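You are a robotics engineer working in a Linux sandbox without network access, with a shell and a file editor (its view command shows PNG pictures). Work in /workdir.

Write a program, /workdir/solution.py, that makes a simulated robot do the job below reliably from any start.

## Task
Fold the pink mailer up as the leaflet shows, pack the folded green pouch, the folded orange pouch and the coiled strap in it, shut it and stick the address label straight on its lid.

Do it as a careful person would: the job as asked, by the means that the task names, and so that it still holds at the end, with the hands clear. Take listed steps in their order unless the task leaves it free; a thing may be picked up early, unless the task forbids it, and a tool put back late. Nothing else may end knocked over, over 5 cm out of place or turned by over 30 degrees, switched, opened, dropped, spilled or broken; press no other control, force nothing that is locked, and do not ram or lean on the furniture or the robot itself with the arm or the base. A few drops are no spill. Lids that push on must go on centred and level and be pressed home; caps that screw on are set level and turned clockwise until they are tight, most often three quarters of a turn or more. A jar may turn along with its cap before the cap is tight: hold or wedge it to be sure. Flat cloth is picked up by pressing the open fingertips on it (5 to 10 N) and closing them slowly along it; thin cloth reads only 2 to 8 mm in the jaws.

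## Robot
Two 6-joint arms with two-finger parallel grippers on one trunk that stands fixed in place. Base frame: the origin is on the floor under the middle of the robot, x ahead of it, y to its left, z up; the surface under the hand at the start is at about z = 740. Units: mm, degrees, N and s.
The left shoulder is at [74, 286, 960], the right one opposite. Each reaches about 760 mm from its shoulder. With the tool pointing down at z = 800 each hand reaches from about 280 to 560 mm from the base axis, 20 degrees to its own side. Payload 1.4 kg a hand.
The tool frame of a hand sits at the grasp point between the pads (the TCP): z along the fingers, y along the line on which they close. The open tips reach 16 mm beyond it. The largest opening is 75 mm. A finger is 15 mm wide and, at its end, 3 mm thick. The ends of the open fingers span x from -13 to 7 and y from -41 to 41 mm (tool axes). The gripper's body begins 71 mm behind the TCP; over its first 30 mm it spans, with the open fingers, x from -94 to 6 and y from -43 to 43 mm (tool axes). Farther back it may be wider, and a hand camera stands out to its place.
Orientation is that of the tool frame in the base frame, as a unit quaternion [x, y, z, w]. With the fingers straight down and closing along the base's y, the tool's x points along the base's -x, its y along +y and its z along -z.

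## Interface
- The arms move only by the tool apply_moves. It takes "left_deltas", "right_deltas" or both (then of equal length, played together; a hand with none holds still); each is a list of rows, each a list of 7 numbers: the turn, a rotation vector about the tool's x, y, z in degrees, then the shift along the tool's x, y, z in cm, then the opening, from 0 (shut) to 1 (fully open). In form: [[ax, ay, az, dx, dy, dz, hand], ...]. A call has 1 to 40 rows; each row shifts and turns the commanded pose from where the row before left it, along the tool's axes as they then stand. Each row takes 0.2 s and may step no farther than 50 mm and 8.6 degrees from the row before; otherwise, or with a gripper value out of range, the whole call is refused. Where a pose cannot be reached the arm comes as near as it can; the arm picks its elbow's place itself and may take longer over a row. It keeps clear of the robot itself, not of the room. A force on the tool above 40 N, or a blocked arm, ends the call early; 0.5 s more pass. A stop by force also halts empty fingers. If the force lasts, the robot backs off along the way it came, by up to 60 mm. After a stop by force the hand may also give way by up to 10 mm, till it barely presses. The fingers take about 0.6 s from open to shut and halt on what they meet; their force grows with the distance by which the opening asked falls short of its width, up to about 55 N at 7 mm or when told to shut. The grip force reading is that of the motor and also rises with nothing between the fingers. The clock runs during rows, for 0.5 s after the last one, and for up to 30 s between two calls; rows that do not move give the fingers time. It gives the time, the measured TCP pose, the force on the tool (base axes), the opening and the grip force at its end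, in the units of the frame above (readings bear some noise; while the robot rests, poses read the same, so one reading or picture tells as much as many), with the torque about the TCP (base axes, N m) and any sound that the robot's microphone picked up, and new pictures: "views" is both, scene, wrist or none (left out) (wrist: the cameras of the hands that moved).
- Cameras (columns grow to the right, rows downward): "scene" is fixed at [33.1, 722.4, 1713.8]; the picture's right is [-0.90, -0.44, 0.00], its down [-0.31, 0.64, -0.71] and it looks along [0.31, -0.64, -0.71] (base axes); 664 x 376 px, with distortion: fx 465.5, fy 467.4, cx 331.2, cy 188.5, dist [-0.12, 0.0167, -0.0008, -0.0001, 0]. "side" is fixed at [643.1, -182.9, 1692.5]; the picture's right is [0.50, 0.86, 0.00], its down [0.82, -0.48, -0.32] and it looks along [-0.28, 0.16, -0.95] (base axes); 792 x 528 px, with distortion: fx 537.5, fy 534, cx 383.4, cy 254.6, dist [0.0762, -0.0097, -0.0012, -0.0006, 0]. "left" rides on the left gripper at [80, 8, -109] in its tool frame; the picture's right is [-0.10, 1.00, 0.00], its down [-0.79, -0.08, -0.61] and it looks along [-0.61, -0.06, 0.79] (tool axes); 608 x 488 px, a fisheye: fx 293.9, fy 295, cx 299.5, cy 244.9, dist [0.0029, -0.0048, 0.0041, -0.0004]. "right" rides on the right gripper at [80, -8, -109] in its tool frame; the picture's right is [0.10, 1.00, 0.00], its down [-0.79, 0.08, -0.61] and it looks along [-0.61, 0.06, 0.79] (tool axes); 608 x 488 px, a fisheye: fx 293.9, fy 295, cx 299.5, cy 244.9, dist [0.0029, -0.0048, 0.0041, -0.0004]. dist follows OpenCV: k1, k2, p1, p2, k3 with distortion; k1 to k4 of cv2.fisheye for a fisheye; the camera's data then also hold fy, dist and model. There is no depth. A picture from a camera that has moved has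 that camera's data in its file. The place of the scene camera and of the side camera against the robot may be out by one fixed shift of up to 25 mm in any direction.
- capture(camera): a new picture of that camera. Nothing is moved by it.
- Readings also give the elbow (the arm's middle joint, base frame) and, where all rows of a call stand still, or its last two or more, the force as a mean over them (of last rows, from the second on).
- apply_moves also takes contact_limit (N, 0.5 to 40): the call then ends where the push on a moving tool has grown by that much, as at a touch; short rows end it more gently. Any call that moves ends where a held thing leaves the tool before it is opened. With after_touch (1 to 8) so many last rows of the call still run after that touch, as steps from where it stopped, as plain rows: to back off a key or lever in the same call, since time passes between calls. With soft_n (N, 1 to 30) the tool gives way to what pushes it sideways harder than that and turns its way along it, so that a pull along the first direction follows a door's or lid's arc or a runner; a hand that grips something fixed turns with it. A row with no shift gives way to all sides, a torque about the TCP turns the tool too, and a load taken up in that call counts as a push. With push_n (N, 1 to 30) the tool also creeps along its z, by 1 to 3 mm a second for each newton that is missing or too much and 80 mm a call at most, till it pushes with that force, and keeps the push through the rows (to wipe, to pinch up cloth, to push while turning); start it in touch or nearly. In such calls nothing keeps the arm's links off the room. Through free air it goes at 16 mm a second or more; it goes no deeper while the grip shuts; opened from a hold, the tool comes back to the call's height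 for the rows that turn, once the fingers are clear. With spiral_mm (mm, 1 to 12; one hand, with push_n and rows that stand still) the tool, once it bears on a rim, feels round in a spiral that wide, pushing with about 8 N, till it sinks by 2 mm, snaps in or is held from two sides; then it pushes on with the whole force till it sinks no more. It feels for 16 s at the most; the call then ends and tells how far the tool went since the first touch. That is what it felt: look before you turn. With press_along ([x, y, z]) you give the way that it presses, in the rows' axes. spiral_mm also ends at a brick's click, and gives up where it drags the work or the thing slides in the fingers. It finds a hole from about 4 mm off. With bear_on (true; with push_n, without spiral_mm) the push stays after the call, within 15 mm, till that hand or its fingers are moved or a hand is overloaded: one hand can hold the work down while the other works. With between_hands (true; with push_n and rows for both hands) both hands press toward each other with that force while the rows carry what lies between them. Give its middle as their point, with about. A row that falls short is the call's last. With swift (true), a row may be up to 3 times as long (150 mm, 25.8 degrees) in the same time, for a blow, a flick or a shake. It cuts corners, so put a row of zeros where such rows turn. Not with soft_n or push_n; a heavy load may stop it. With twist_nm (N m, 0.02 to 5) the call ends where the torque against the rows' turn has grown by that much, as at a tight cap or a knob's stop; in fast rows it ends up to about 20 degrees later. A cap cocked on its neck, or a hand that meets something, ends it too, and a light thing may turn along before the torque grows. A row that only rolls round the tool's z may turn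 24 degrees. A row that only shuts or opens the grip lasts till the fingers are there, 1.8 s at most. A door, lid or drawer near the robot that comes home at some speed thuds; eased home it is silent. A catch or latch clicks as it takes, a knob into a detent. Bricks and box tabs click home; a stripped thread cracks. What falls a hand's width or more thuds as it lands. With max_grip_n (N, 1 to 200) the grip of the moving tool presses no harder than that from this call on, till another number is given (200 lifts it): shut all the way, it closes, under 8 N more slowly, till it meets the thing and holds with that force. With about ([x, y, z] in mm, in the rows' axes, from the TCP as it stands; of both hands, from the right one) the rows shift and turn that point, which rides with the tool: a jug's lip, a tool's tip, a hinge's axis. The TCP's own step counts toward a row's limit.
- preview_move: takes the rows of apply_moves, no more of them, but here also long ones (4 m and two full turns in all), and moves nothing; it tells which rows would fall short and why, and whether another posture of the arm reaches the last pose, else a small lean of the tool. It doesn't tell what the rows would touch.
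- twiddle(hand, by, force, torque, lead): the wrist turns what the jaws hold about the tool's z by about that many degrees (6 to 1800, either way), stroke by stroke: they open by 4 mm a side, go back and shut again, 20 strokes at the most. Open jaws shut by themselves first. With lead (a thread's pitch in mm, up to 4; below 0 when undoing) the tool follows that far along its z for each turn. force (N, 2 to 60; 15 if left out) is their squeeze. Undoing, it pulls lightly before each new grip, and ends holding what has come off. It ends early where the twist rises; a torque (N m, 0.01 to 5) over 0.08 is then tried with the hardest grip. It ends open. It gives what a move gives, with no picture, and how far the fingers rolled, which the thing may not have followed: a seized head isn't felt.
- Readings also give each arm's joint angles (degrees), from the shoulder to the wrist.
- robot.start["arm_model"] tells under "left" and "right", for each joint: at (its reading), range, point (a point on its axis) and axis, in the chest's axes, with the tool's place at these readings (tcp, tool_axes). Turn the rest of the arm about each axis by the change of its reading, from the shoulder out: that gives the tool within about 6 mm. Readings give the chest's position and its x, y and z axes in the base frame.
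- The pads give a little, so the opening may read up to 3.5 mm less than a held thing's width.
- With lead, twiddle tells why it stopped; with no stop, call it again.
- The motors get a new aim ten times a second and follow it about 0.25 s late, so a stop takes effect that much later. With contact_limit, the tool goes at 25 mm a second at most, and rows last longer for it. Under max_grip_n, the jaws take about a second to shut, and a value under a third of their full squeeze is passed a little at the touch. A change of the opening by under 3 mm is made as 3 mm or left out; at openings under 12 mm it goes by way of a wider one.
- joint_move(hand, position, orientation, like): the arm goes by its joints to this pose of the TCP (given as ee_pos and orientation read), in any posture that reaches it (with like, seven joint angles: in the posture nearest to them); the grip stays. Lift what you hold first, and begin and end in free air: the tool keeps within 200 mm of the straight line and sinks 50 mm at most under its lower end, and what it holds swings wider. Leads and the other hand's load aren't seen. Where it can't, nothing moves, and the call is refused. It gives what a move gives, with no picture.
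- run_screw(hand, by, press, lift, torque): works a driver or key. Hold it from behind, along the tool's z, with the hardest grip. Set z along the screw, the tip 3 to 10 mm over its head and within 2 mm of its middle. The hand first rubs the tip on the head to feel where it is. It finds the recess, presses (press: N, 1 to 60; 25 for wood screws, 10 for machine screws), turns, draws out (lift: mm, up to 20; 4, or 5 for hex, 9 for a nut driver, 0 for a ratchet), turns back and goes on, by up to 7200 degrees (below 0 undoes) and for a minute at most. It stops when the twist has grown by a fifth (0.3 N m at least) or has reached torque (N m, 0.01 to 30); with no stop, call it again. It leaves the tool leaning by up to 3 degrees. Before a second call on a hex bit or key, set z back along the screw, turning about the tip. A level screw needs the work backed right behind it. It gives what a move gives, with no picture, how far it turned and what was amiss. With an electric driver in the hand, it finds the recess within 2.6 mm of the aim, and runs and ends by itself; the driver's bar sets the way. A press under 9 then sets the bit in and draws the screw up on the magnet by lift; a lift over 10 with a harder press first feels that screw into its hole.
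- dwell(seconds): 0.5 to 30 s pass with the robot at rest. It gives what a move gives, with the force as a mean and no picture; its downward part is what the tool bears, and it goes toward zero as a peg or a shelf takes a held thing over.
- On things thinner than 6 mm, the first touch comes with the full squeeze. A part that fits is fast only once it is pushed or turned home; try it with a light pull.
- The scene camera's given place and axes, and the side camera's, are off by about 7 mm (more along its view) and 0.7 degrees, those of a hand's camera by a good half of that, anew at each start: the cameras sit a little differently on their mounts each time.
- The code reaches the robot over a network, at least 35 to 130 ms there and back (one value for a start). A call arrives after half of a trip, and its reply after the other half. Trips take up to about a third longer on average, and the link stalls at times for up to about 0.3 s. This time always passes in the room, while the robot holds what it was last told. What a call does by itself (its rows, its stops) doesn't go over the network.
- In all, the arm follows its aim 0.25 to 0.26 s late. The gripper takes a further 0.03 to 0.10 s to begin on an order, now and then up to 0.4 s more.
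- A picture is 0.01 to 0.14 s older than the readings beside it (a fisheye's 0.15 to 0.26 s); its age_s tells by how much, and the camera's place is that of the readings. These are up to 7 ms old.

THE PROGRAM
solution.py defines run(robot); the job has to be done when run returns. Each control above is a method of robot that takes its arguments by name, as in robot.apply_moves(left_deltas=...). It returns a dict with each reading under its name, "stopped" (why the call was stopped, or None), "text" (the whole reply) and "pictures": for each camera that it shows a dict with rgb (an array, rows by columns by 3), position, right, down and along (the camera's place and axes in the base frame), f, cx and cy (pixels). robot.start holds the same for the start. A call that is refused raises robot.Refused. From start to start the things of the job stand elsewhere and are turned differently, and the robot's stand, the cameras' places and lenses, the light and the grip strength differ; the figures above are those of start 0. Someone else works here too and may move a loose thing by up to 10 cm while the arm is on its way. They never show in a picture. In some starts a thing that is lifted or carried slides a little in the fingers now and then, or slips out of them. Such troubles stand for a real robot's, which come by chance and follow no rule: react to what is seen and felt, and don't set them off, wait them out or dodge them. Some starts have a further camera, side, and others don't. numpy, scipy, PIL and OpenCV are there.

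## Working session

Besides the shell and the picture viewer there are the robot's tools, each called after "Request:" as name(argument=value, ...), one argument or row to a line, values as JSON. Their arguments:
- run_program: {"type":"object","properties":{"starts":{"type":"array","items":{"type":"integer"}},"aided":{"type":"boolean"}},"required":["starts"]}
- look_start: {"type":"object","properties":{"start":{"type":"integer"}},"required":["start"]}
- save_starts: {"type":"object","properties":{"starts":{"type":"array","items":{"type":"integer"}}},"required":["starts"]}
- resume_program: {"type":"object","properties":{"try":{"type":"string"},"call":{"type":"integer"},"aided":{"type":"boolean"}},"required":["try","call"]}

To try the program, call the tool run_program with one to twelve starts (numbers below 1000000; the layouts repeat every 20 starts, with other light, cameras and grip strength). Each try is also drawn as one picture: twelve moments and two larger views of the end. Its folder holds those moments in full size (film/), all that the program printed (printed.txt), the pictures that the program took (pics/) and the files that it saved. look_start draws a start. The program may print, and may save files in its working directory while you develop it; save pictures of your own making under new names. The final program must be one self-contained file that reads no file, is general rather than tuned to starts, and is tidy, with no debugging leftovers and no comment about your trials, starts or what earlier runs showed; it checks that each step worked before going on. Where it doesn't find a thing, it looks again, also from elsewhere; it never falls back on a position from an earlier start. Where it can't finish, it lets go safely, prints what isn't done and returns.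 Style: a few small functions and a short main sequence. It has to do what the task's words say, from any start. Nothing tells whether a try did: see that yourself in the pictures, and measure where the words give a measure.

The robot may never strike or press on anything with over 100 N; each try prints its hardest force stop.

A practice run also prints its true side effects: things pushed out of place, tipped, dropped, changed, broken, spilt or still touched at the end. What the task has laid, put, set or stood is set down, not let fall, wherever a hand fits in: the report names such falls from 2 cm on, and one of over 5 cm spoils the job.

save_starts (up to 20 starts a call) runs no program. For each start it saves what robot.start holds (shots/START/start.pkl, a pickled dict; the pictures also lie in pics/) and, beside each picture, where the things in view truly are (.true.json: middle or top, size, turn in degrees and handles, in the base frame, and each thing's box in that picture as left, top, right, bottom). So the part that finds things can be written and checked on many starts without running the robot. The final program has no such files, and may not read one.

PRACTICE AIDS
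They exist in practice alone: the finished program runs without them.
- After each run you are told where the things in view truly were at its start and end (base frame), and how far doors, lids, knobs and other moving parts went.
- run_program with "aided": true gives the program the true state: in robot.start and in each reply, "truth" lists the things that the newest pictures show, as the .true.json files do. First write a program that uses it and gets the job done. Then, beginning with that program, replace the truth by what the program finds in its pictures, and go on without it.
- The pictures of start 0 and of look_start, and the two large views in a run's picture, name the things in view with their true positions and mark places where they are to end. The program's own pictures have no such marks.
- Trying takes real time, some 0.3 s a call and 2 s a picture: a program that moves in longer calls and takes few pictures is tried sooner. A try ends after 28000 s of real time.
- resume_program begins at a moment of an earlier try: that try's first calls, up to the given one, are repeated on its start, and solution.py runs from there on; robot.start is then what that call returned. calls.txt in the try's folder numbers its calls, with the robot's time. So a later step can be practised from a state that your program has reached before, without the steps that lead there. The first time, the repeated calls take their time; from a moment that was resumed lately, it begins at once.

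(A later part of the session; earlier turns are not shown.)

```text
truly, at the end (base frame, mm): pink mailer middle [310.0, 214.0, 741.0], turned -94.0 degrees; folded green pouch middle [314.0, -326.0, 749.0], turned -124.0 degrees; pink mailer inside top [314.0, 214.0, 743.0], turned -94.0 degrees; folded orange pouch middle [523.0, -318.0, 749.0], turned -152.0 degrees; coiled strap middle [216.0, -46.0, 749.0], turned -65.0 degrees; address label middle [409.0, 485.0, 815.0], turned -86.0 degrees; pink mailer left inner wall middle [325.0, 407.0, 741.0], turned to 0.0 degrees (shut 90.0, open 0.0); pink mailer right inner wall middle [296.0, 21.0, 741.0], turned to 0.0 degrees (shut 90.0, open 0.0); pink mailer left wall top middle [322.0, 374.0, 741.0], turned to 0.0 degrees (shut 90.0, open 0.0); pink mailer right wall top middle [298.0, 54.0, 741.0], turned to 0.0 degrees (shut 90.0, open 0.0); pink mailer right outer wall middle [301.0, 88.0, 741.0], turned to -0.0 degrees (shut 90.0, open 0.0); pink mailer left outer wall middle [320.0, 340.0, 741.0], turned to -0.0 degrees (shut 90.0, open 0.0); pink mailer left front ear middle [234.0, 337.0, 741.0], turned to -0.0 degrees (shut 90.0, open 0.0); pink mailer right back ear middle [387.0, 91.0, 741.0], turned to 0.0 degrees (shut 90.0, open 0.0); pink mailer right front ear middle [216.0, 103.0, 741.0], turned to -0.0 degrees (shut 90.0, open 0.0); pink mailer left back ear middle [404.0, 325.0, 741.0], turned to 0.0 degrees (shut 90.0, open 0.0)
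truly, parts that move: pink mailer left outer wall turns from 90 (shut) to 0 (open) degrees: -0 at the start, -0 to -0 on the way, -0 at the end; pink mailer left wall top turns from 90 (shut) to 0 (open) degrees: 0 at the start, 0 to 0 on the way, 0 at the end; pink mailer left front ear turns from 90 (shut) to 0 (open) degrees: -0 at the start, -0 to -0 on the way, -0 at the end; pink mailer left back ear turns from 90 (shut) to 0 (open) degrees: 0 at the start, 0 to 0 on the way, 0 at the end; pink mailer front wall turns from 90 (shut) to 0 (open) degrees: 0 at the start, 0 to 0 on the way, 0 at the end; pink mailer back wall turns from 90 (shut) to 0 (open) degrees: -0 at the start, -0 to -0 on the way, -0 at the end; pink mailer left inner wall turns from 90 (shut) to 0 (open) degrees: 0 at the start, 0 to 0 on the way, 0 at the end; pink mailer left lid wing turns from 90 (shut) to 0 (open) degrees: 0 at the start, 0 to 0 on the way, 0 at the end
set the strap aside: no grip on the strap is within reach
set the strap aside: no grip on the strap is within reach
set the strap aside: no grip on the strap is within reach
Stopped: could not set the strap aside. Not done: make room, fold walls, fold sides, pack, close mailer, label mailer.

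start 33: the program ran to its end; ended at 983 s after 599 calls; force stops 0; side effects: none; picture: runs/091_start33/film.png
truly, at the start (base frame, mm): pink mailer middle [328.0, 44.0, 741.0], turned -49.0 degrees; folded green pouch middle [425.0, -292.0, 749.0], turned -15.0 degrees; pink mailer inside top [331.0, 46.0, 743.0], turned -49.0 degrees; folded orange pouch middle [245.0, -319.0, 749.0], turned 27.0 degrees; coiled strap middle [283.0, -223.0, 749.0], turned -165.0 degrees; address label middle [467.0, 376.0, 815.0], turned -89.0 degrees; pink mailer back wall middle [393.0, 101.0, 741.0], turned to -0.0 degrees (shut 90.0, open 0.0); pink mailer left outer wall middle [245.0, 139.0, 741.0], turned to -0.0 degrees (shut 90.0, open 0.0); pink mailer left back ear middle [315.0, 188.0, 741.0], turned to 0.0 degrees (shut 90.0, open 0.0); pink mailer left wall top middle [222.0, 165.0, 741.0], turned to 0.0 degrees (shut 90.0, open 0.0); pink mailer front wall middle [262.0, -13.0, 741.0], turned to 0.0 degrees (shut 90.0, open 0.0); pink mailer left front ear middle [186.0, 76.0, 741.0], turned to -0.0 degrees (shut 90.0, open 0.0); pink mailer lid middle [458.0, 157.0, 741.0], turned to -0.0 degrees (shut 90.0, open 0.0); pink mailer left inner wall middle [200.0, 190.0, 741.0], turned to 0.0 degrees (shut 90.0, open 0.0); pink mailer left lid wing middle [388.0, 238.0, 741.0], turned to 0.0 degrees (shut 90.0, open 0.0); pink mailer right back ear middle [469.0, 11.0, 741.0], turned to 0.0 degrees (shut 90.0, open 0.0)
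truly, at the end (base frame, mm): pink mailer middle [416.0, 12.0, 741.0], turned -92.0 degrees; folded green pouch middle [427.0, 35.0, 752.0], turned 89.0 degrees; pink mailer inside top [420.0, 12.0, 743.0], turned -92.0 degrees; folded orange pouch middle [423.0, 39.0, 770.0], turned 89.0 degrees; coiled strap middle [430.0, -40.0, 752.0], turned 46.0 degrees; address label middle [413.0, -9.0, 802.0], turned -92.0 degrees; pink mailer right wall top middle [413.0, -81.0, 803.0], turned to 85.5 degrees (shut 90.0, open 0.0); pink mailer left wall top middle [419.0, 105.0, 803.0], turned to 83.0 degrees (shut 90.0, open 0.0); pink mailer right outer wall middle [413.0, -84.0, 772.0], turned to 89.6 degrees (shut 90.0, open 0.0); pink mailer left front ear middle [387.0, 106.0, 771.0], turned to 89.5 degrees (shut 90.0, open 0.0); pink mailer left outer wall middle [419.0, 108.0, 772.0], turned to 89.6 degrees (shut 90.0, open 0.0); pink mailer right lid wing middle [414.0, -73.0, 778.0], turned to 89.7 degrees (shut 90.0, open 0.0); pink mailer left lid wing middle [419.0, 96.0, 778.0], turned to 90.3 degrees (shut 90.0, open 0.0); pink mailer right front ear middle [381.0, -79.0, 771.0], turned to 89.5 degrees (shut 90.0, open 0.0); pink mailer right inner wall middle [413.0, -77.0, 773.0], turned to 93.8 degrees (shut 90.0, open 0.0); pink mailer left inner wall middle [419.0, 101.0, 773.0], turned to 96.2 degrees (shut 90.0, open 0.0)
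truly, parts that move: pink mailer back wall turns from 90 (shut) to 0 (open) degrees: -0 at the start, -0 to 149.1 on the way, 91.1 at the end; pink mailer left outer wall turns from 90 (shut) to 0 (open) degrees: -0 at the start, -0.1 to 90.4 on the way, 89.6 at the end; pink mailer left back ear turns from 90 (shut) to 0 (open) degrees: 0 at the start, -31.9 to 150.2 on the way, 89.5 at the end; pink mailer left wall top turns from 90 (shut) to 0 (open) degrees: 0 at the start, -0.9 to 98 on the way, 83 at the end; pink mailer front wall turns from 90 (shut) to 0 (open) degrees: 0 at the start, 0 to 147.1 on the way, 89.3 at the end; pink mailer left front ear turns from 90 (shut) to 0 (open) degrees: -0 at the start, -27.9 to 156 on the way, 89.5 at the end; pink mailer lid turns from 90 (shut) to 0 (open) degrees: -0 at the start, -17 to 91.3 on the way, 91.3 at the end; pink mailer left inner wall turns from 90 (shut) to 0 (open) degrees: 0 at the start, 0 to 109.8 on the way, 96.2 at the end
The mailer is folded, packed, shut and labelled.

start 34: the program ran to its end; ended at 1076 s after 628 calls; force stops 0; side effects: none; picture: runs/091_start34/film.png
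truly, at the start (base frame, mm): pink mailer middle [431.0, 176.0, 741.0], turned -72.0 degrees; folded green pouch middle [508.0, -114.0, 749.0], turned 164.0 degrees; pink mailer inside top [435.0, 177.0, 743.0], turned -72.0 degrees; folded orange pouch middle [662.0, -55.0, 749.0], turned 115.0 degrees; coiled strap middle [311.0, -196.0, 749.0], turned 137.0 degrees; address label middle [676.0, 428.0, 815.0], turned -87.0 degrees; pink mailer right front ear middle [385.0, 38.0, 741.0], turned to -0.0 degrees (shut 90.0, open 0.0); pink mailer right inner wall middle [490.0, -8.0, 741.0], turned to 0.0 degrees (shut 90.0, open 0.0); pink mailer right wall top middle [479.0, 23.0, 741.0], turned to 0.0 degrees (shut 90.0, open 0.0); pink mailer front wall middle [348.0, 150.0, 741.0], turned to 0.0 degrees (shut 90.0, open 0.0); pink mailer left front ear middle [313.0, 262.0, 741.0], turned to -0.0 degrees (shut 90.0, open 0.0); pink mailer right outer wall middle [469.0, 56.0, 741.0], turned to -0.0 degrees (shut 90.0, open 0.0); pink mailer left outer wall middle [392.0, 297.0, 741.0], turned to -0.0 degrees (shut 90.0, open 0.0); pink mailer left wall top middle [382.0, 329.0, 741.0], turned to 0.0 degrees (shut 90.0, open 0.0); pink mailer left inner wall middle [372.0, 361.0, 741.0], turned to 0.0 degrees (shut 90.0, open 0.0); pink mailer right back ear middle [548.0, 90.0, 741.0], turned to 0.0 degrees (shut 90.0, open 0.0)
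truly, at the end (base frame, mm): pink mailer middle [425.0, -8.0, 741.0], turned -91.0 degrees; folded green pouch middle [489.0, -502.0, 749.0], turned 166.0 degrees; pink mailer inside top [429.0, -8.0, 743.0], turned -91.0 degrees; folded orange pouch middle [491.0, -550.0, 749.0], turned 166.0 degrees; coiled strap middle [338.0, -332.0, 749.0], turned 162.0 degrees; address label middle [676.0, 428.0, 815.0], turned -87.0 degrees; pink mailer right lid wing middle [481.0, -116.0, 858.0], turned to 0.0 degrees (shut 90.0, open 0.0); pink mailer left lid wing middle [484.0, 98.0, 858.0], turned to 0.9 degrees (shut 90.0, open 0.0); pink mailer right wall top middle [424.0, -101.0, 803.0], turned to 88.4 degrees (shut 90.0, open 0.0); pink mailer left wall top middle [426.0, 85.0, 803.0], turned to 83.2 degrees (shut 90.0, open 0.0); pink mailer right outer wall middle [424.0, -104.0, 772.0], turned to 89.5 degrees (shut 90.0, open 0.0); pink mailer right front ear middle [392.0, -100.0, 771.0], turned to 89.5 degrees (shut 90.0, open 0.0); pink mailer left outer wall middle [426.0, 88.0, 772.0], turned to 89.6 degrees (shut 90.0, open 0.0); pink mailer right inner wall middle [424.0, -97.0, 773.0], turned to 91.0 degrees (shut 90.0, open 0.0); pink mailer left front ear middle [394.0, 85.0, 771.0], turned to 89.5 degrees (shut 90.0, open 0.0); pink mailer left inner wall middle [426.0, 81.0, 773.0], turned to 96.1 degrees (shut 90.0, open 0.0)
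truly, parts that move: pink mailer right front ear turns from 90 (shut) to 0 (open) degrees: -0 at the start, -30.1 to 157.3 on the way, 89.5 at the end; pink mailer right inner wall turns from 90 (shut) to 0 (open) degrees: 0 at the start, 0 to 109.3 on the way, 91 at the end; pink mailer right wall top turns from 90 (shut) to 0 (open) degrees: 0 at the start, 0 to 98.2 on the way, 88.4 at the end; pink mailer front wall turns from 90 (shut) to 0 (open) degrees: 0 at the start, 0 to 147.6 on the way, 89.2 at the end; pink mailer left front ear turns from 90 (shut) to 0 (open) degrees: -0 at the start, -30.1 to 152.7 on the way, 89.5 at the end; pink mailer right outer wall turns from 90 (shut) to 0 (open) degrees: -0 at the start, -0.1 to 90.4 on the way, 89.5 at the end; pink mailer left outer wall turns from 90 (shut) to 0 (open) degrees: -0 at the start, -0.1 to 90.4 on the way, 89.6 at the end; pink mailer left wall top turns from 90 (shut) to 0 (open) degrees: 0 at the start, 0 to 97.7 on the way, 83.2 at the end
fold the ears in: the front ear is stuck
fold the ears in: the front ear is stuck
pack the green pouch: could not grip the green pouch
pack the green pouch: could not grip the green pouch
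pack the green pouch: no grip on the green pouch is within reach
pack the green pouch: could not grip the green pouch
Stopped: could not pack the green pouch. Not done: pack, close mailer, label mailer.

start 36: the program ran to its end; ended at 1044 s after 626 calls; force stops 0; side effects: none; picture: runs/091_start36/film.png
truly, at the start (base frame, mm): pink mailer middle [354.0, 82.0, 741.0], turned -103.0 degrees; folded green pouch middle [510.0, -167.0, 749.0], turned -38.0 degrees; pink mailer inside top [358.0, 81.0, 743.0], turned -103.0 degrees; folded orange pouch middle [474.0, -340.0, 749.0], turned 120.0 degrees; coiled strap middle [265.0, -231.0, 749.0], turned 19.0 degrees; address label middle [471.0, 352.0, 815.0], turned -121.0 degrees; pink mailer right inner wall middle [311.0, -106.0, 741.0], turned to 0.0 degrees (shut 90.0, open 0.0); pink mailer right wall top middle [318.0, -74.0, 741.0], turned to 0.0 degrees (shut 90.0, open 0.0); pink mailer right outer wall middle [326.0, -41.0, 741.0], turned to -0.0 degrees (shut 90.0, open 0.0); pink mailer right back ear middle [411.0, -51.0, 741.0], turned to 0.0 degrees (shut 90.0, open 0.0); pink mailer front wall middle [270.0, 102.0, 741.0], turned to 0.0 degrees (shut 90.0, open 0.0); pink mailer right front ear middle [244.0, -13.0, 741.0], turned to -0.0 degrees (shut 90.0, open 0.0); pink mailer left front ear middle [297.0, 216.0, 741.0], turned to -0.0 degrees (shut 90.0, open 0.0); pink mailer right lid wing middle [499.0, -61.0, 741.0], turned to 0.0 degrees (shut 90.0, open 0.0); pink mailer left outer wall middle [383.0, 205.0, 741.0], turned to -0.0 degrees (shut 90.0, open 0.0); pink mailer left wall top middle [390.0, 238.0, 741.0], turned to 0.0 degrees (shut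 90.0, open 0.0)
truly, at the end (base frame, mm): pink mailer middle [456.0, -48.0, 741.0], turned -112.0 degrees; folded green pouch middle [474.0, -33.0, 752.0], turned 69.0 degrees; pink mailer inside top [460.0, -50.0, 743.0], turned -112.0 degrees; folded orange pouch middle [471.0, -29.0, 770.0], turned -112.0 degrees; coiled strap middle [448.0, -98.0, 752.0], turned -133.0 degrees; address label middle [448.0, -69.0, 802.0], turned -112.0 degrees; pink mailer right wall top middle [422.0, -134.0, 803.0], turned to 85.2 degrees (shut 90.0, open 0.0); pink mailer left wall top middle [491.0, 38.0, 803.0], turned to 84.5 degrees (shut 90.0, open 0.0); pink mailer right back ear middle [451.0, -146.0, 770.0], turned to 89.5 degrees (shut 90.0, open 0.0); pink mailer right outer wall middle [421.0, -137.0, 772.0], turned to 89.6 degrees (shut 90.0, open 0.0); pink mailer right lid wing middle [426.0, -127.0, 778.0], turned to 89.7 degrees (shut 90.0, open 0.0); pink mailer right inner wall middle [423.0, -131.0, 773.0], turned to 94.1 degrees (shut 90.0, open 0.0); pink mailer left front ear middle [461.0, 50.0, 771.0], turned to 89.5 degrees (shut 90.0, open 0.0); pink mailer left outer wall middle [492.0, 41.0, 772.0], turned to 89.6 degrees (shut 90.0, open 0.0); pink mailer left lid wing middle [488.0, 29.0, 778.0], turned to 91.7 degrees (shut 90.0, open 0.0); pink mailer left inner wall middle [489.0, 34.0, 773.0], turned to 94.8 degrees (shut 90.0, open 0.0)
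truly, parts that move: pink mailer right inner wall turns from 90 (shut) to 0 (open) degrees: 0 at the start, 0 to 110.2 on the way, 94.1 at the end; pink mailer right wall top turns from 90 (shut) to 0 (open) degrees: 0 at the start, 0 to 98.9 on the way, 85.2 at the end; pink mailer right outer wall turns from 90 (shut) to 0 (open) degrees: -0 at the start, -0.1 to 90.4 on the way, 89.6 at the end; pink mailer right back ear turns from 90 (shut) to 0 (open) degrees: 0 at the start, -35.1 to 151.1 on the way, 89.5 at the end; pink mailer front wall turns from 90 (shut) to 0 (open) degrees: 0 at the start, 0 to 147.2 on the way, 89.3 at the end; pink mailer right front ear turns from 90 (shut) to 0 (open) degrees: -0 at the start, -28.3 to 157 on the way, 89.5 at the end; pink mailer left front ear turns from 90 (shut) to 0 (open) degrees: -0 at the start, -28.3 to 152.9 on the way, 89.5 at the end; pink mailer right lid wing turns from 90 (shut) to 0 (open) degrees: 0 at the start, -0.1 to 158.8 on the way, 89.7 at the end
fold the ears in: the front ear is stuck
The mailer is folded, packed, shut and labelled.

start 38: the program ran to its end; ended at 675 s after 417 calls; force stops 0; side effects: none; picture: runs/091_start38/film.png
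truly, at the start (base frame, mm): pink mailer middle [214.0, 204.0, 741.0], turned -100.0 degrees; folded green pouch middle [400.0, -127.0, 749.0], turned 40.0 degrees; pink mailer inside top [218.0, 203.0, 743.0], turned -100.0 degrees; folded orange pouch middle [253.0, -200.0, 749.0], turned 75.0 degrees; coiled strap middle [281.0, -27.0, 749.0], turned 30.0 degrees; address label middle [400.0, 443.0, 815.0], turned -69.0 degrees; pink mailer right back ear middle [278.0, 74.0, 741.0], turned to 0.0 degrees (shut 90.0, open 0.0); pink mailer left back ear middle [319.0, 305.0, 741.0], turned to 0.0 degrees (shut 90.0, open 0.0); label feeder middle [440.0, 458.0, 777.0], turned -69.0 degrees; pink mailer right inner wall middle [181.0, 13.0, 741.0], turned to 0.0 degrees (shut 90.0, open 0.0); pink mailer right wall top middle [187.0, 46.0, 741.0], turned to 0.0 degrees (shut 90.0, open 0.0); pink mailer left lid wing middle [403.0, 279.0, 741.0], turned to 0.0 degrees (shut 90.0, open 0.0); pink mailer right outer wall middle [192.0, 80.0, 741.0], turned to -0.0 degrees (shut 90.0, open 0.0); pink mailer right lid wing middle [366.0, 69.0, 741.0], turned to 0.0 degrees (shut 90.0, open 0.0); pink mailer left wall top middle [242.0, 362.0, 741.0], turned to 0.0 degrees (shut 90.0, open 0.0); pink mailer left inner wall middle [248.0, 395.0, 741.0], turned to 0.0 degrees (shut 90.0, open 0.0)
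truly, at the end (base frame, mm): pink mailer middle [300.0, 11.0, 741.0], turned -154.0 degrees; folded green pouch middle [442.0, -326.0, 749.0], turned 13.0 degrees; pink mailer inside top [302.0, 7.0, 743.0], turned -154.0 degrees; folded orange pouch middle [276.0, -317.0, 749.0], turned 88.0 degrees; coiled strap middle [382.0, -411.0, 749.0], turned 1.0 degrees; address label middle [400.0, 443.0, 815.0], turned -69.0 degrees; pink mailer front wall middle [274.0, 63.0, 772.0], turned to 86.4 degrees (shut 90.0, open 0.0); pink mailer left front ear middle [370.0, 82.0, 772.0], turned to 86.6 degrees (shut 90.0, open 0.0); pink mailer right lid wing middle [239.0, -110.0, 855.0], turned to 1.3 degrees (shut 90.0, open 0.0); pink mailer left wall top middle [430.0, 74.0, 783.0], turned to -1.5 degrees (shut 90.0, open 0.0); pink mailer left inner wall middle [449.0, 83.0, 809.0], turned to 13.3 degrees (shut 90.0, open 0.0); pink mailer left outer wall middle [407.0, 63.0, 761.0], turned to 40.2 degrees (shut 90.0, open 0.0); pink mailer lid middle [336.0, -63.0, 854.0], turned to 10.4 degrees (shut 90.0, open 0.0); pink mailer left back ear middle [403.0, 14.0, 777.0], turned to 85.4 degrees (shut 90.0, open 0.0); pink mailer left lid wing middle [431.0, -15.0, 855.0], turned to 5.5 degrees (shut 90.0, open 0.0); pink mailer right front ear middle [200.0, 0.0, 772.0], turned to 85.2 degrees (shut 90.0, open 0.0)
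truly, parts that move: pink mailer right back ear turns from 90 (shut) to 0 (open) degrees: 0 at the start, -56.1 to 151.7 on the way, 84.1 at the end; pink mailer left back ear turns from 90 (shut) to 0 (open) degrees: 0 at the start, -56.1 to 152.8 on the way, 85.4 at the end; pink mailer right inner wall turns from 90 (shut) to 0 (open) degrees: 0 at the start, 0 to 25.9 on the way, 7.9 at the end; pink mailer right wall top turns from 90 (shut) to 0 (open) degrees: 0 at the start, 0 to 14.8 on the way, 0.3 at the end; pink mailer left lid wing turns from 90 (shut) to 0 (open) degrees: 0 at the start, 0 to 6.6 on the way, 5.5 at the end; pink mailer right outer wall turns from 90 (shut) to 0 (open) degrees: -0 at the start, -0.1 to 0.8 on the way, 0.2 at the end; pink mailer right lid wing turns from 90 (shut) to 0 (open) degrees: 0 at the start, 0 to 4.9 on the way, 1.3 at the end; pink mailer left wall top turns from 90 (shut) to 0 (open) degrees: 0 at the start, -7.6 to 14.8 on the way, -1.5 at the end
roll a side over: the mailer is not seen clearly
Stopped: the mailer is not seen clearly. Not done: fold sides, pack, close mailer, label mailer.

start 30: the program ran to its end; ended at 1593 s after 905 calls; force stops 0; side effects: none; picture: runs/091_start30/film.png
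truly, at the start (base frame, mm): pink mailer middle [313.0, 71.0, 741.0], turned -98.0 degrees; folded green pouch middle [635.0, -221.0, 749.0], turned 103.0 degrees; pink mailer inside top [317.0, 70.0, 743.0], turned -98.0 degrees; folded orange pouch middle [494.0, -282.0, 749.0], turned -168.0 degrees; coiled strap middle [522.0, -165.0, 749.0], turned -100.0 degrees; address label middle [445.0, 348.0, 815.0], turned -122.0 degrees; pink mailer left outer wall middle [331.0, 196.0, 741.0], turned to -0.0 degrees (shut 90.0, open 0.0); pink mailer left wall top middle [336.0, 229.0, 741.0], turned to 0.0 degrees (shut 90.0, open 0.0); pink mailer left back ear middle [414.0, 175.0, 741.0], turned to 0.0 degrees (shut 90.0, open 0.0); pink mailer left inner wall middle [340.0, 262.0, 741.0], turned to 0.0 degrees (shut 90.0, open 0.0); pink mailer left front ear middle [245.0, 199.0, 741.0], turned to -0.0 degrees (shut 90.0, open 0.0); pink mailer back wall middle [399.0, 58.0, 741.0], turned to -0.0 degrees (shut 90.0, open 0.0); pink mailer left lid wing middle [499.0, 152.0, 741.0], turned to 0.0 degrees (shut 90.0, open 0.0); label feeder middle [482.0, 325.0, 777.0], turned -122.0 degrees; pink mailer front wall middle [227.0, 83.0, 741.0], turned to 0.0 degrees (shut 90.0, open 0.0); pink mailer lid middle [483.0, 46.0, 741.0], turned to -0.0 degrees (shut 90.0, open 0.0)
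truly, at the end (base frame, mm): pink mailer middle [418.0, -142.0, 741.0], turned -89.0 degrees; folded green pouch middle [394.0, -399.0, 749.0], turned 177.0 degrees; pink mailer inside top [422.0, -142.0, 743.0], turned -89.0 degrees; folded orange pouch middle [498.0, -381.0, 749.0], turned -160.0 degrees; coiled strap middle [463.0, -484.0, 749.0], turned -76.0 degrees; address label middle [445.0, 348.0, 815.0], turned -122.0 degrees; pink mailer right inner wall middle [422.0, -326.0, 775.0], turned to 27.7 degrees (shut 90.0, open 0.0); pink mailer left wall top middle [416.0, -49.0, 803.0], turned to 85.8 degrees (shut 90.0, open 0.0); pink mailer right front ear middle [388.0, -236.0, 771.0], turned to 86.8 degrees (shut 90.0, open 0.0); pink mailer right lid wing middle [478.0, -247.0, 858.0], turned to 0.1 degrees (shut 90.0, open 0.0); pink mailer left lid wing middle [473.0, -34.0, 858.0], turned to 0.8 degrees (shut 90.0, open 0.0); pink mailer right wall top middle [421.0, -301.0, 754.0], turned to 4.6 degrees (shut 90.0, open 0.0); pink mailer left outer wall middle [415.0, -46.0, 772.0], turned to 89.5 degrees (shut 90.0, open 0.0); pink mailer right outer wall middle [421.0, -268.0, 747.0], turned to 10.9 degrees (shut 90.0, open 0.0); pink mailer left inner wall middle [416.0, -53.0, 773.0], turned to 93.5 degrees (shut 90.0, open 0.0); pink mailer right back ear middle [452.0, -235.0, 771.0], turned to 86.2 degrees (shut 90.0, open 0.0)
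truly, parts that move: pink mailer left outer wall turns from 90 (shut) to 0 (open) degrees: -0 at the start, -0.1 to 90.4 on the way, 89.5 at the end; pink mailer left wall top turns from 90 (shut) to 0 (open) degrees: 0 at the start, 0 to 98.4 on the way, 85.8 at the end; pink mailer left back ear turns from 90 (shut) to 0 (open) degrees: 0 at the start, -53.3 to 148.6 on the way, 89.5 at the end; pink mailer left inner wall turns from 90 (shut) to 0 (open) degrees: 0 at the start, 0 to 107 on the way, 93.5 at the end; pink mailer left front ear turns from 90 (shut) to 0 (open) degrees: -0 at the start, -28.7 to 154.6 on the way, 89.5 at the end; pink mailer back wall turns from 90 (shut) to 0 (open) degrees: -0 at the start, -0 to 154.8 on the way, 89.2 at the end; pink mailer left lid wing turns from 90 (shut) to 0 (open) degrees: 0 at the start, 0 to 10.1 on the way, 0.8 at the end; pink mailer front wall turns from 90 (shut) to 0 (open) degrees: 0 at the start, 0 to 147.2 on the way, 88.5 at the end
roll a side over: could not lift a side
lift a side: the fingers slid over the card's edge
lift a side: the fingers slid over the card's edge
roll a side over: could not lift a side
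lift a side: the fingers slid over the card's edge
lift a side: the fingers slid over the card's edge
lift a side: the fingers slid over the card's edge
lift a side: the fingers slid over the card's edge
roll a side over: could not lift a side
lift a side: the fingers slid over the card's edge
lift a side: the fingers slid over the card's edge
lift a side: the fingers slid over the card's edge
lift a side: the fingers slid over the card's edge
roll a side over: could not lift a side
Stopped: could not roll a side over. Not done: fold sides, pack, close mailer, label mailer.

start 39: the program ran to its end; ended at 798 s after 496 calls; force stops 1, the hardest at 42 N; side effects: none; picture: runs/091_start39/film.png
truly, at the start (base frame, mm): pink mailer middle [395.0, 160.0, 741.0], turned -99.0 degrees; folded green pouch middle [588.0, -134.0, 749.0], turned -104.0 degrees; pink mailer inside top [399.0, 159.0, 743.0], turned -99.0 degrees; folded orange pouch middle [592.0, -265.0, 749.0], turned 10.0 degrees; coiled strap middle [493.0, -86.0, 749.0], turned 62.0 degrees; address label middle [516.0, 347.0, 815.0], turned -54.0 degrees; pink mailer front wall middle [309.0, 174.0, 741.0], turned to 0.0 degrees (shut 90.0, open 0.0); pink mailer right front ear middle [291.0, 58.0, 741.0], turned to -0.0 degrees (shut 90.0, open 0.0); pink mailer right outer wall middle [374.0, 35.0, 741.0], turned to -0.0 degrees (shut 90.0, open 0.0); pink mailer left front ear middle [329.0, 289.0, 741.0], turned to -0.0 degrees (shut 90.0, open 0.0); pink mailer right wall top middle [369.0, 1.0, 741.0], turned to 0.0 degrees (shut 90.0, open 0.0); pink mailer back wall middle [481.0, 146.0, 741.0], turned to -0.0 degrees (shut 90.0, open 0.0); pink mailer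 left outer wall middle [415.0, 284.0, 741.0], turned to -0.0 degrees (shut 90.0, open 0.0); pink mailer right inner wall middle [364.0, -31.0, 741.0], turned to 0.0 degrees (shut 90.0, open 0.0); pink mailer right back ear middle [460.0, 30.0, 741.0], turned to 0.0 degrees (shut 90.0, open 0.0); pink mailer left wall top middle [421.0, 318.0, 741.0], turned to 0.0 degrees (shut 90.0, open 0.0)
truly, at the end (base frame, mm): pink mailer middle [431.0, -13.0, 741.0], turned -99.0 degrees; folded green pouch middle [407.0, -345.0, 749.0], turned -156.0 degrees; pink mailer inside top [435.0, -14.0, 743.0], turned -99.0 degrees; folded orange pouch middle [514.0, -332.0, 749.0], turned 27.0 degrees; coiled strap middle [484.0, -435.0, 749.0], turned 74.0 degrees; address label middle [516.0, 347.0, 815.0], turned -54.0 degrees; pink mailer right lid wing middle [473.0, -129.0, 858.0], turned to 0.0 degrees (shut 90.0, open 0.0); pink mailer right inner wall middle [400.0, -204.0, 746.0], turned to 8.4 degrees (shut 90.0, open 0.0); pink mailer left wall top middle [447.0, 78.0, 803.0], turned to 89.8 degrees (shut 90.0, open 0.0); pink mailer right front ear middle [384.0, -101.0, 771.0], turned to 85.5 degrees (shut 90.0, open 0.0); pink mailer left front ear middle [415.0, 83.0, 771.0], turned to 89.5 degrees (shut 90.0, open 0.0); pink mailer right wall top middle [405.0, -172.0, 742.0], turned to 0.3 degrees (shut 90.0, open 0.0); pink mailer right outer wall middle [411.0, -138.0, 742.0], turned to 0.1 degrees (shut 90.0, open 0.0); pink mailer right back ear middle [448.0, -113.0, 771.0], turned to 82.7 degrees (shut 90.0, open 0.0); pink mailer left outer wall middle [447.0, 81.0, 772.0], turned to 89.5 degrees (shut 90.0, open 0.0); pink mailer left inner wall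 middle [446.0, 74.0, 773.0], turned to 89.5 degrees (shut 90.0, open 0.0)
truly, parts that move: pink mailer front wall turns from 90 (shut) to 0 (open) degrees: 0 at the start, 0 to 144 on the way, 88.1 at the end; pink mailer right front ear turns from 90 (shut) to 0 (open) degrees: -0 at the start, -21.2 to 153.7 on the way, 85.5 at the end; pink mailer right outer wall turns from 90 (shut) to 0 (open) degrees: -0 at the start, -0.1 to 0.7 on the way, 0.1 at the end; pink mailer left front ear turns from 90 (shut) to 0 (open) degrees: -0 at the start, -21.2 to 153.4 on the way, 89.5 at the end; pink mailer right wall top turns from 90 (shut) to 0 (open) degrees: 0 at the start, 0 to 12.6 on the way, 0.3 at the end; pink mailer back wall turns from 90 (shut) to 0 (open) degrees: -0 at the start, -0 to 156 on the way, 88.3 at the end; pink mailer left outer wall turns from 90 (shut) to 0 (open) degrees: -0 at the start, -0.1 to 94.2 on the way, 89.5 at the end; pink mailer right inner wall turns from 90 (shut) to 0 (open) degrees: 0 at the start, 0 to 25.7 on the way, 8.4 at the end
fold the front wall: the finger slid off the front wall
straighten the mailer: the front wall is not between the fingers
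roll a side over: stopped in row 3 (left hand): the force on the tool passed its limit at 42 N (the readings are from after the stop); the commanded pose is now the measured one
Stopped: could not roll a side over. Not done: fold sides, pack, close mailer, label mailer.
```

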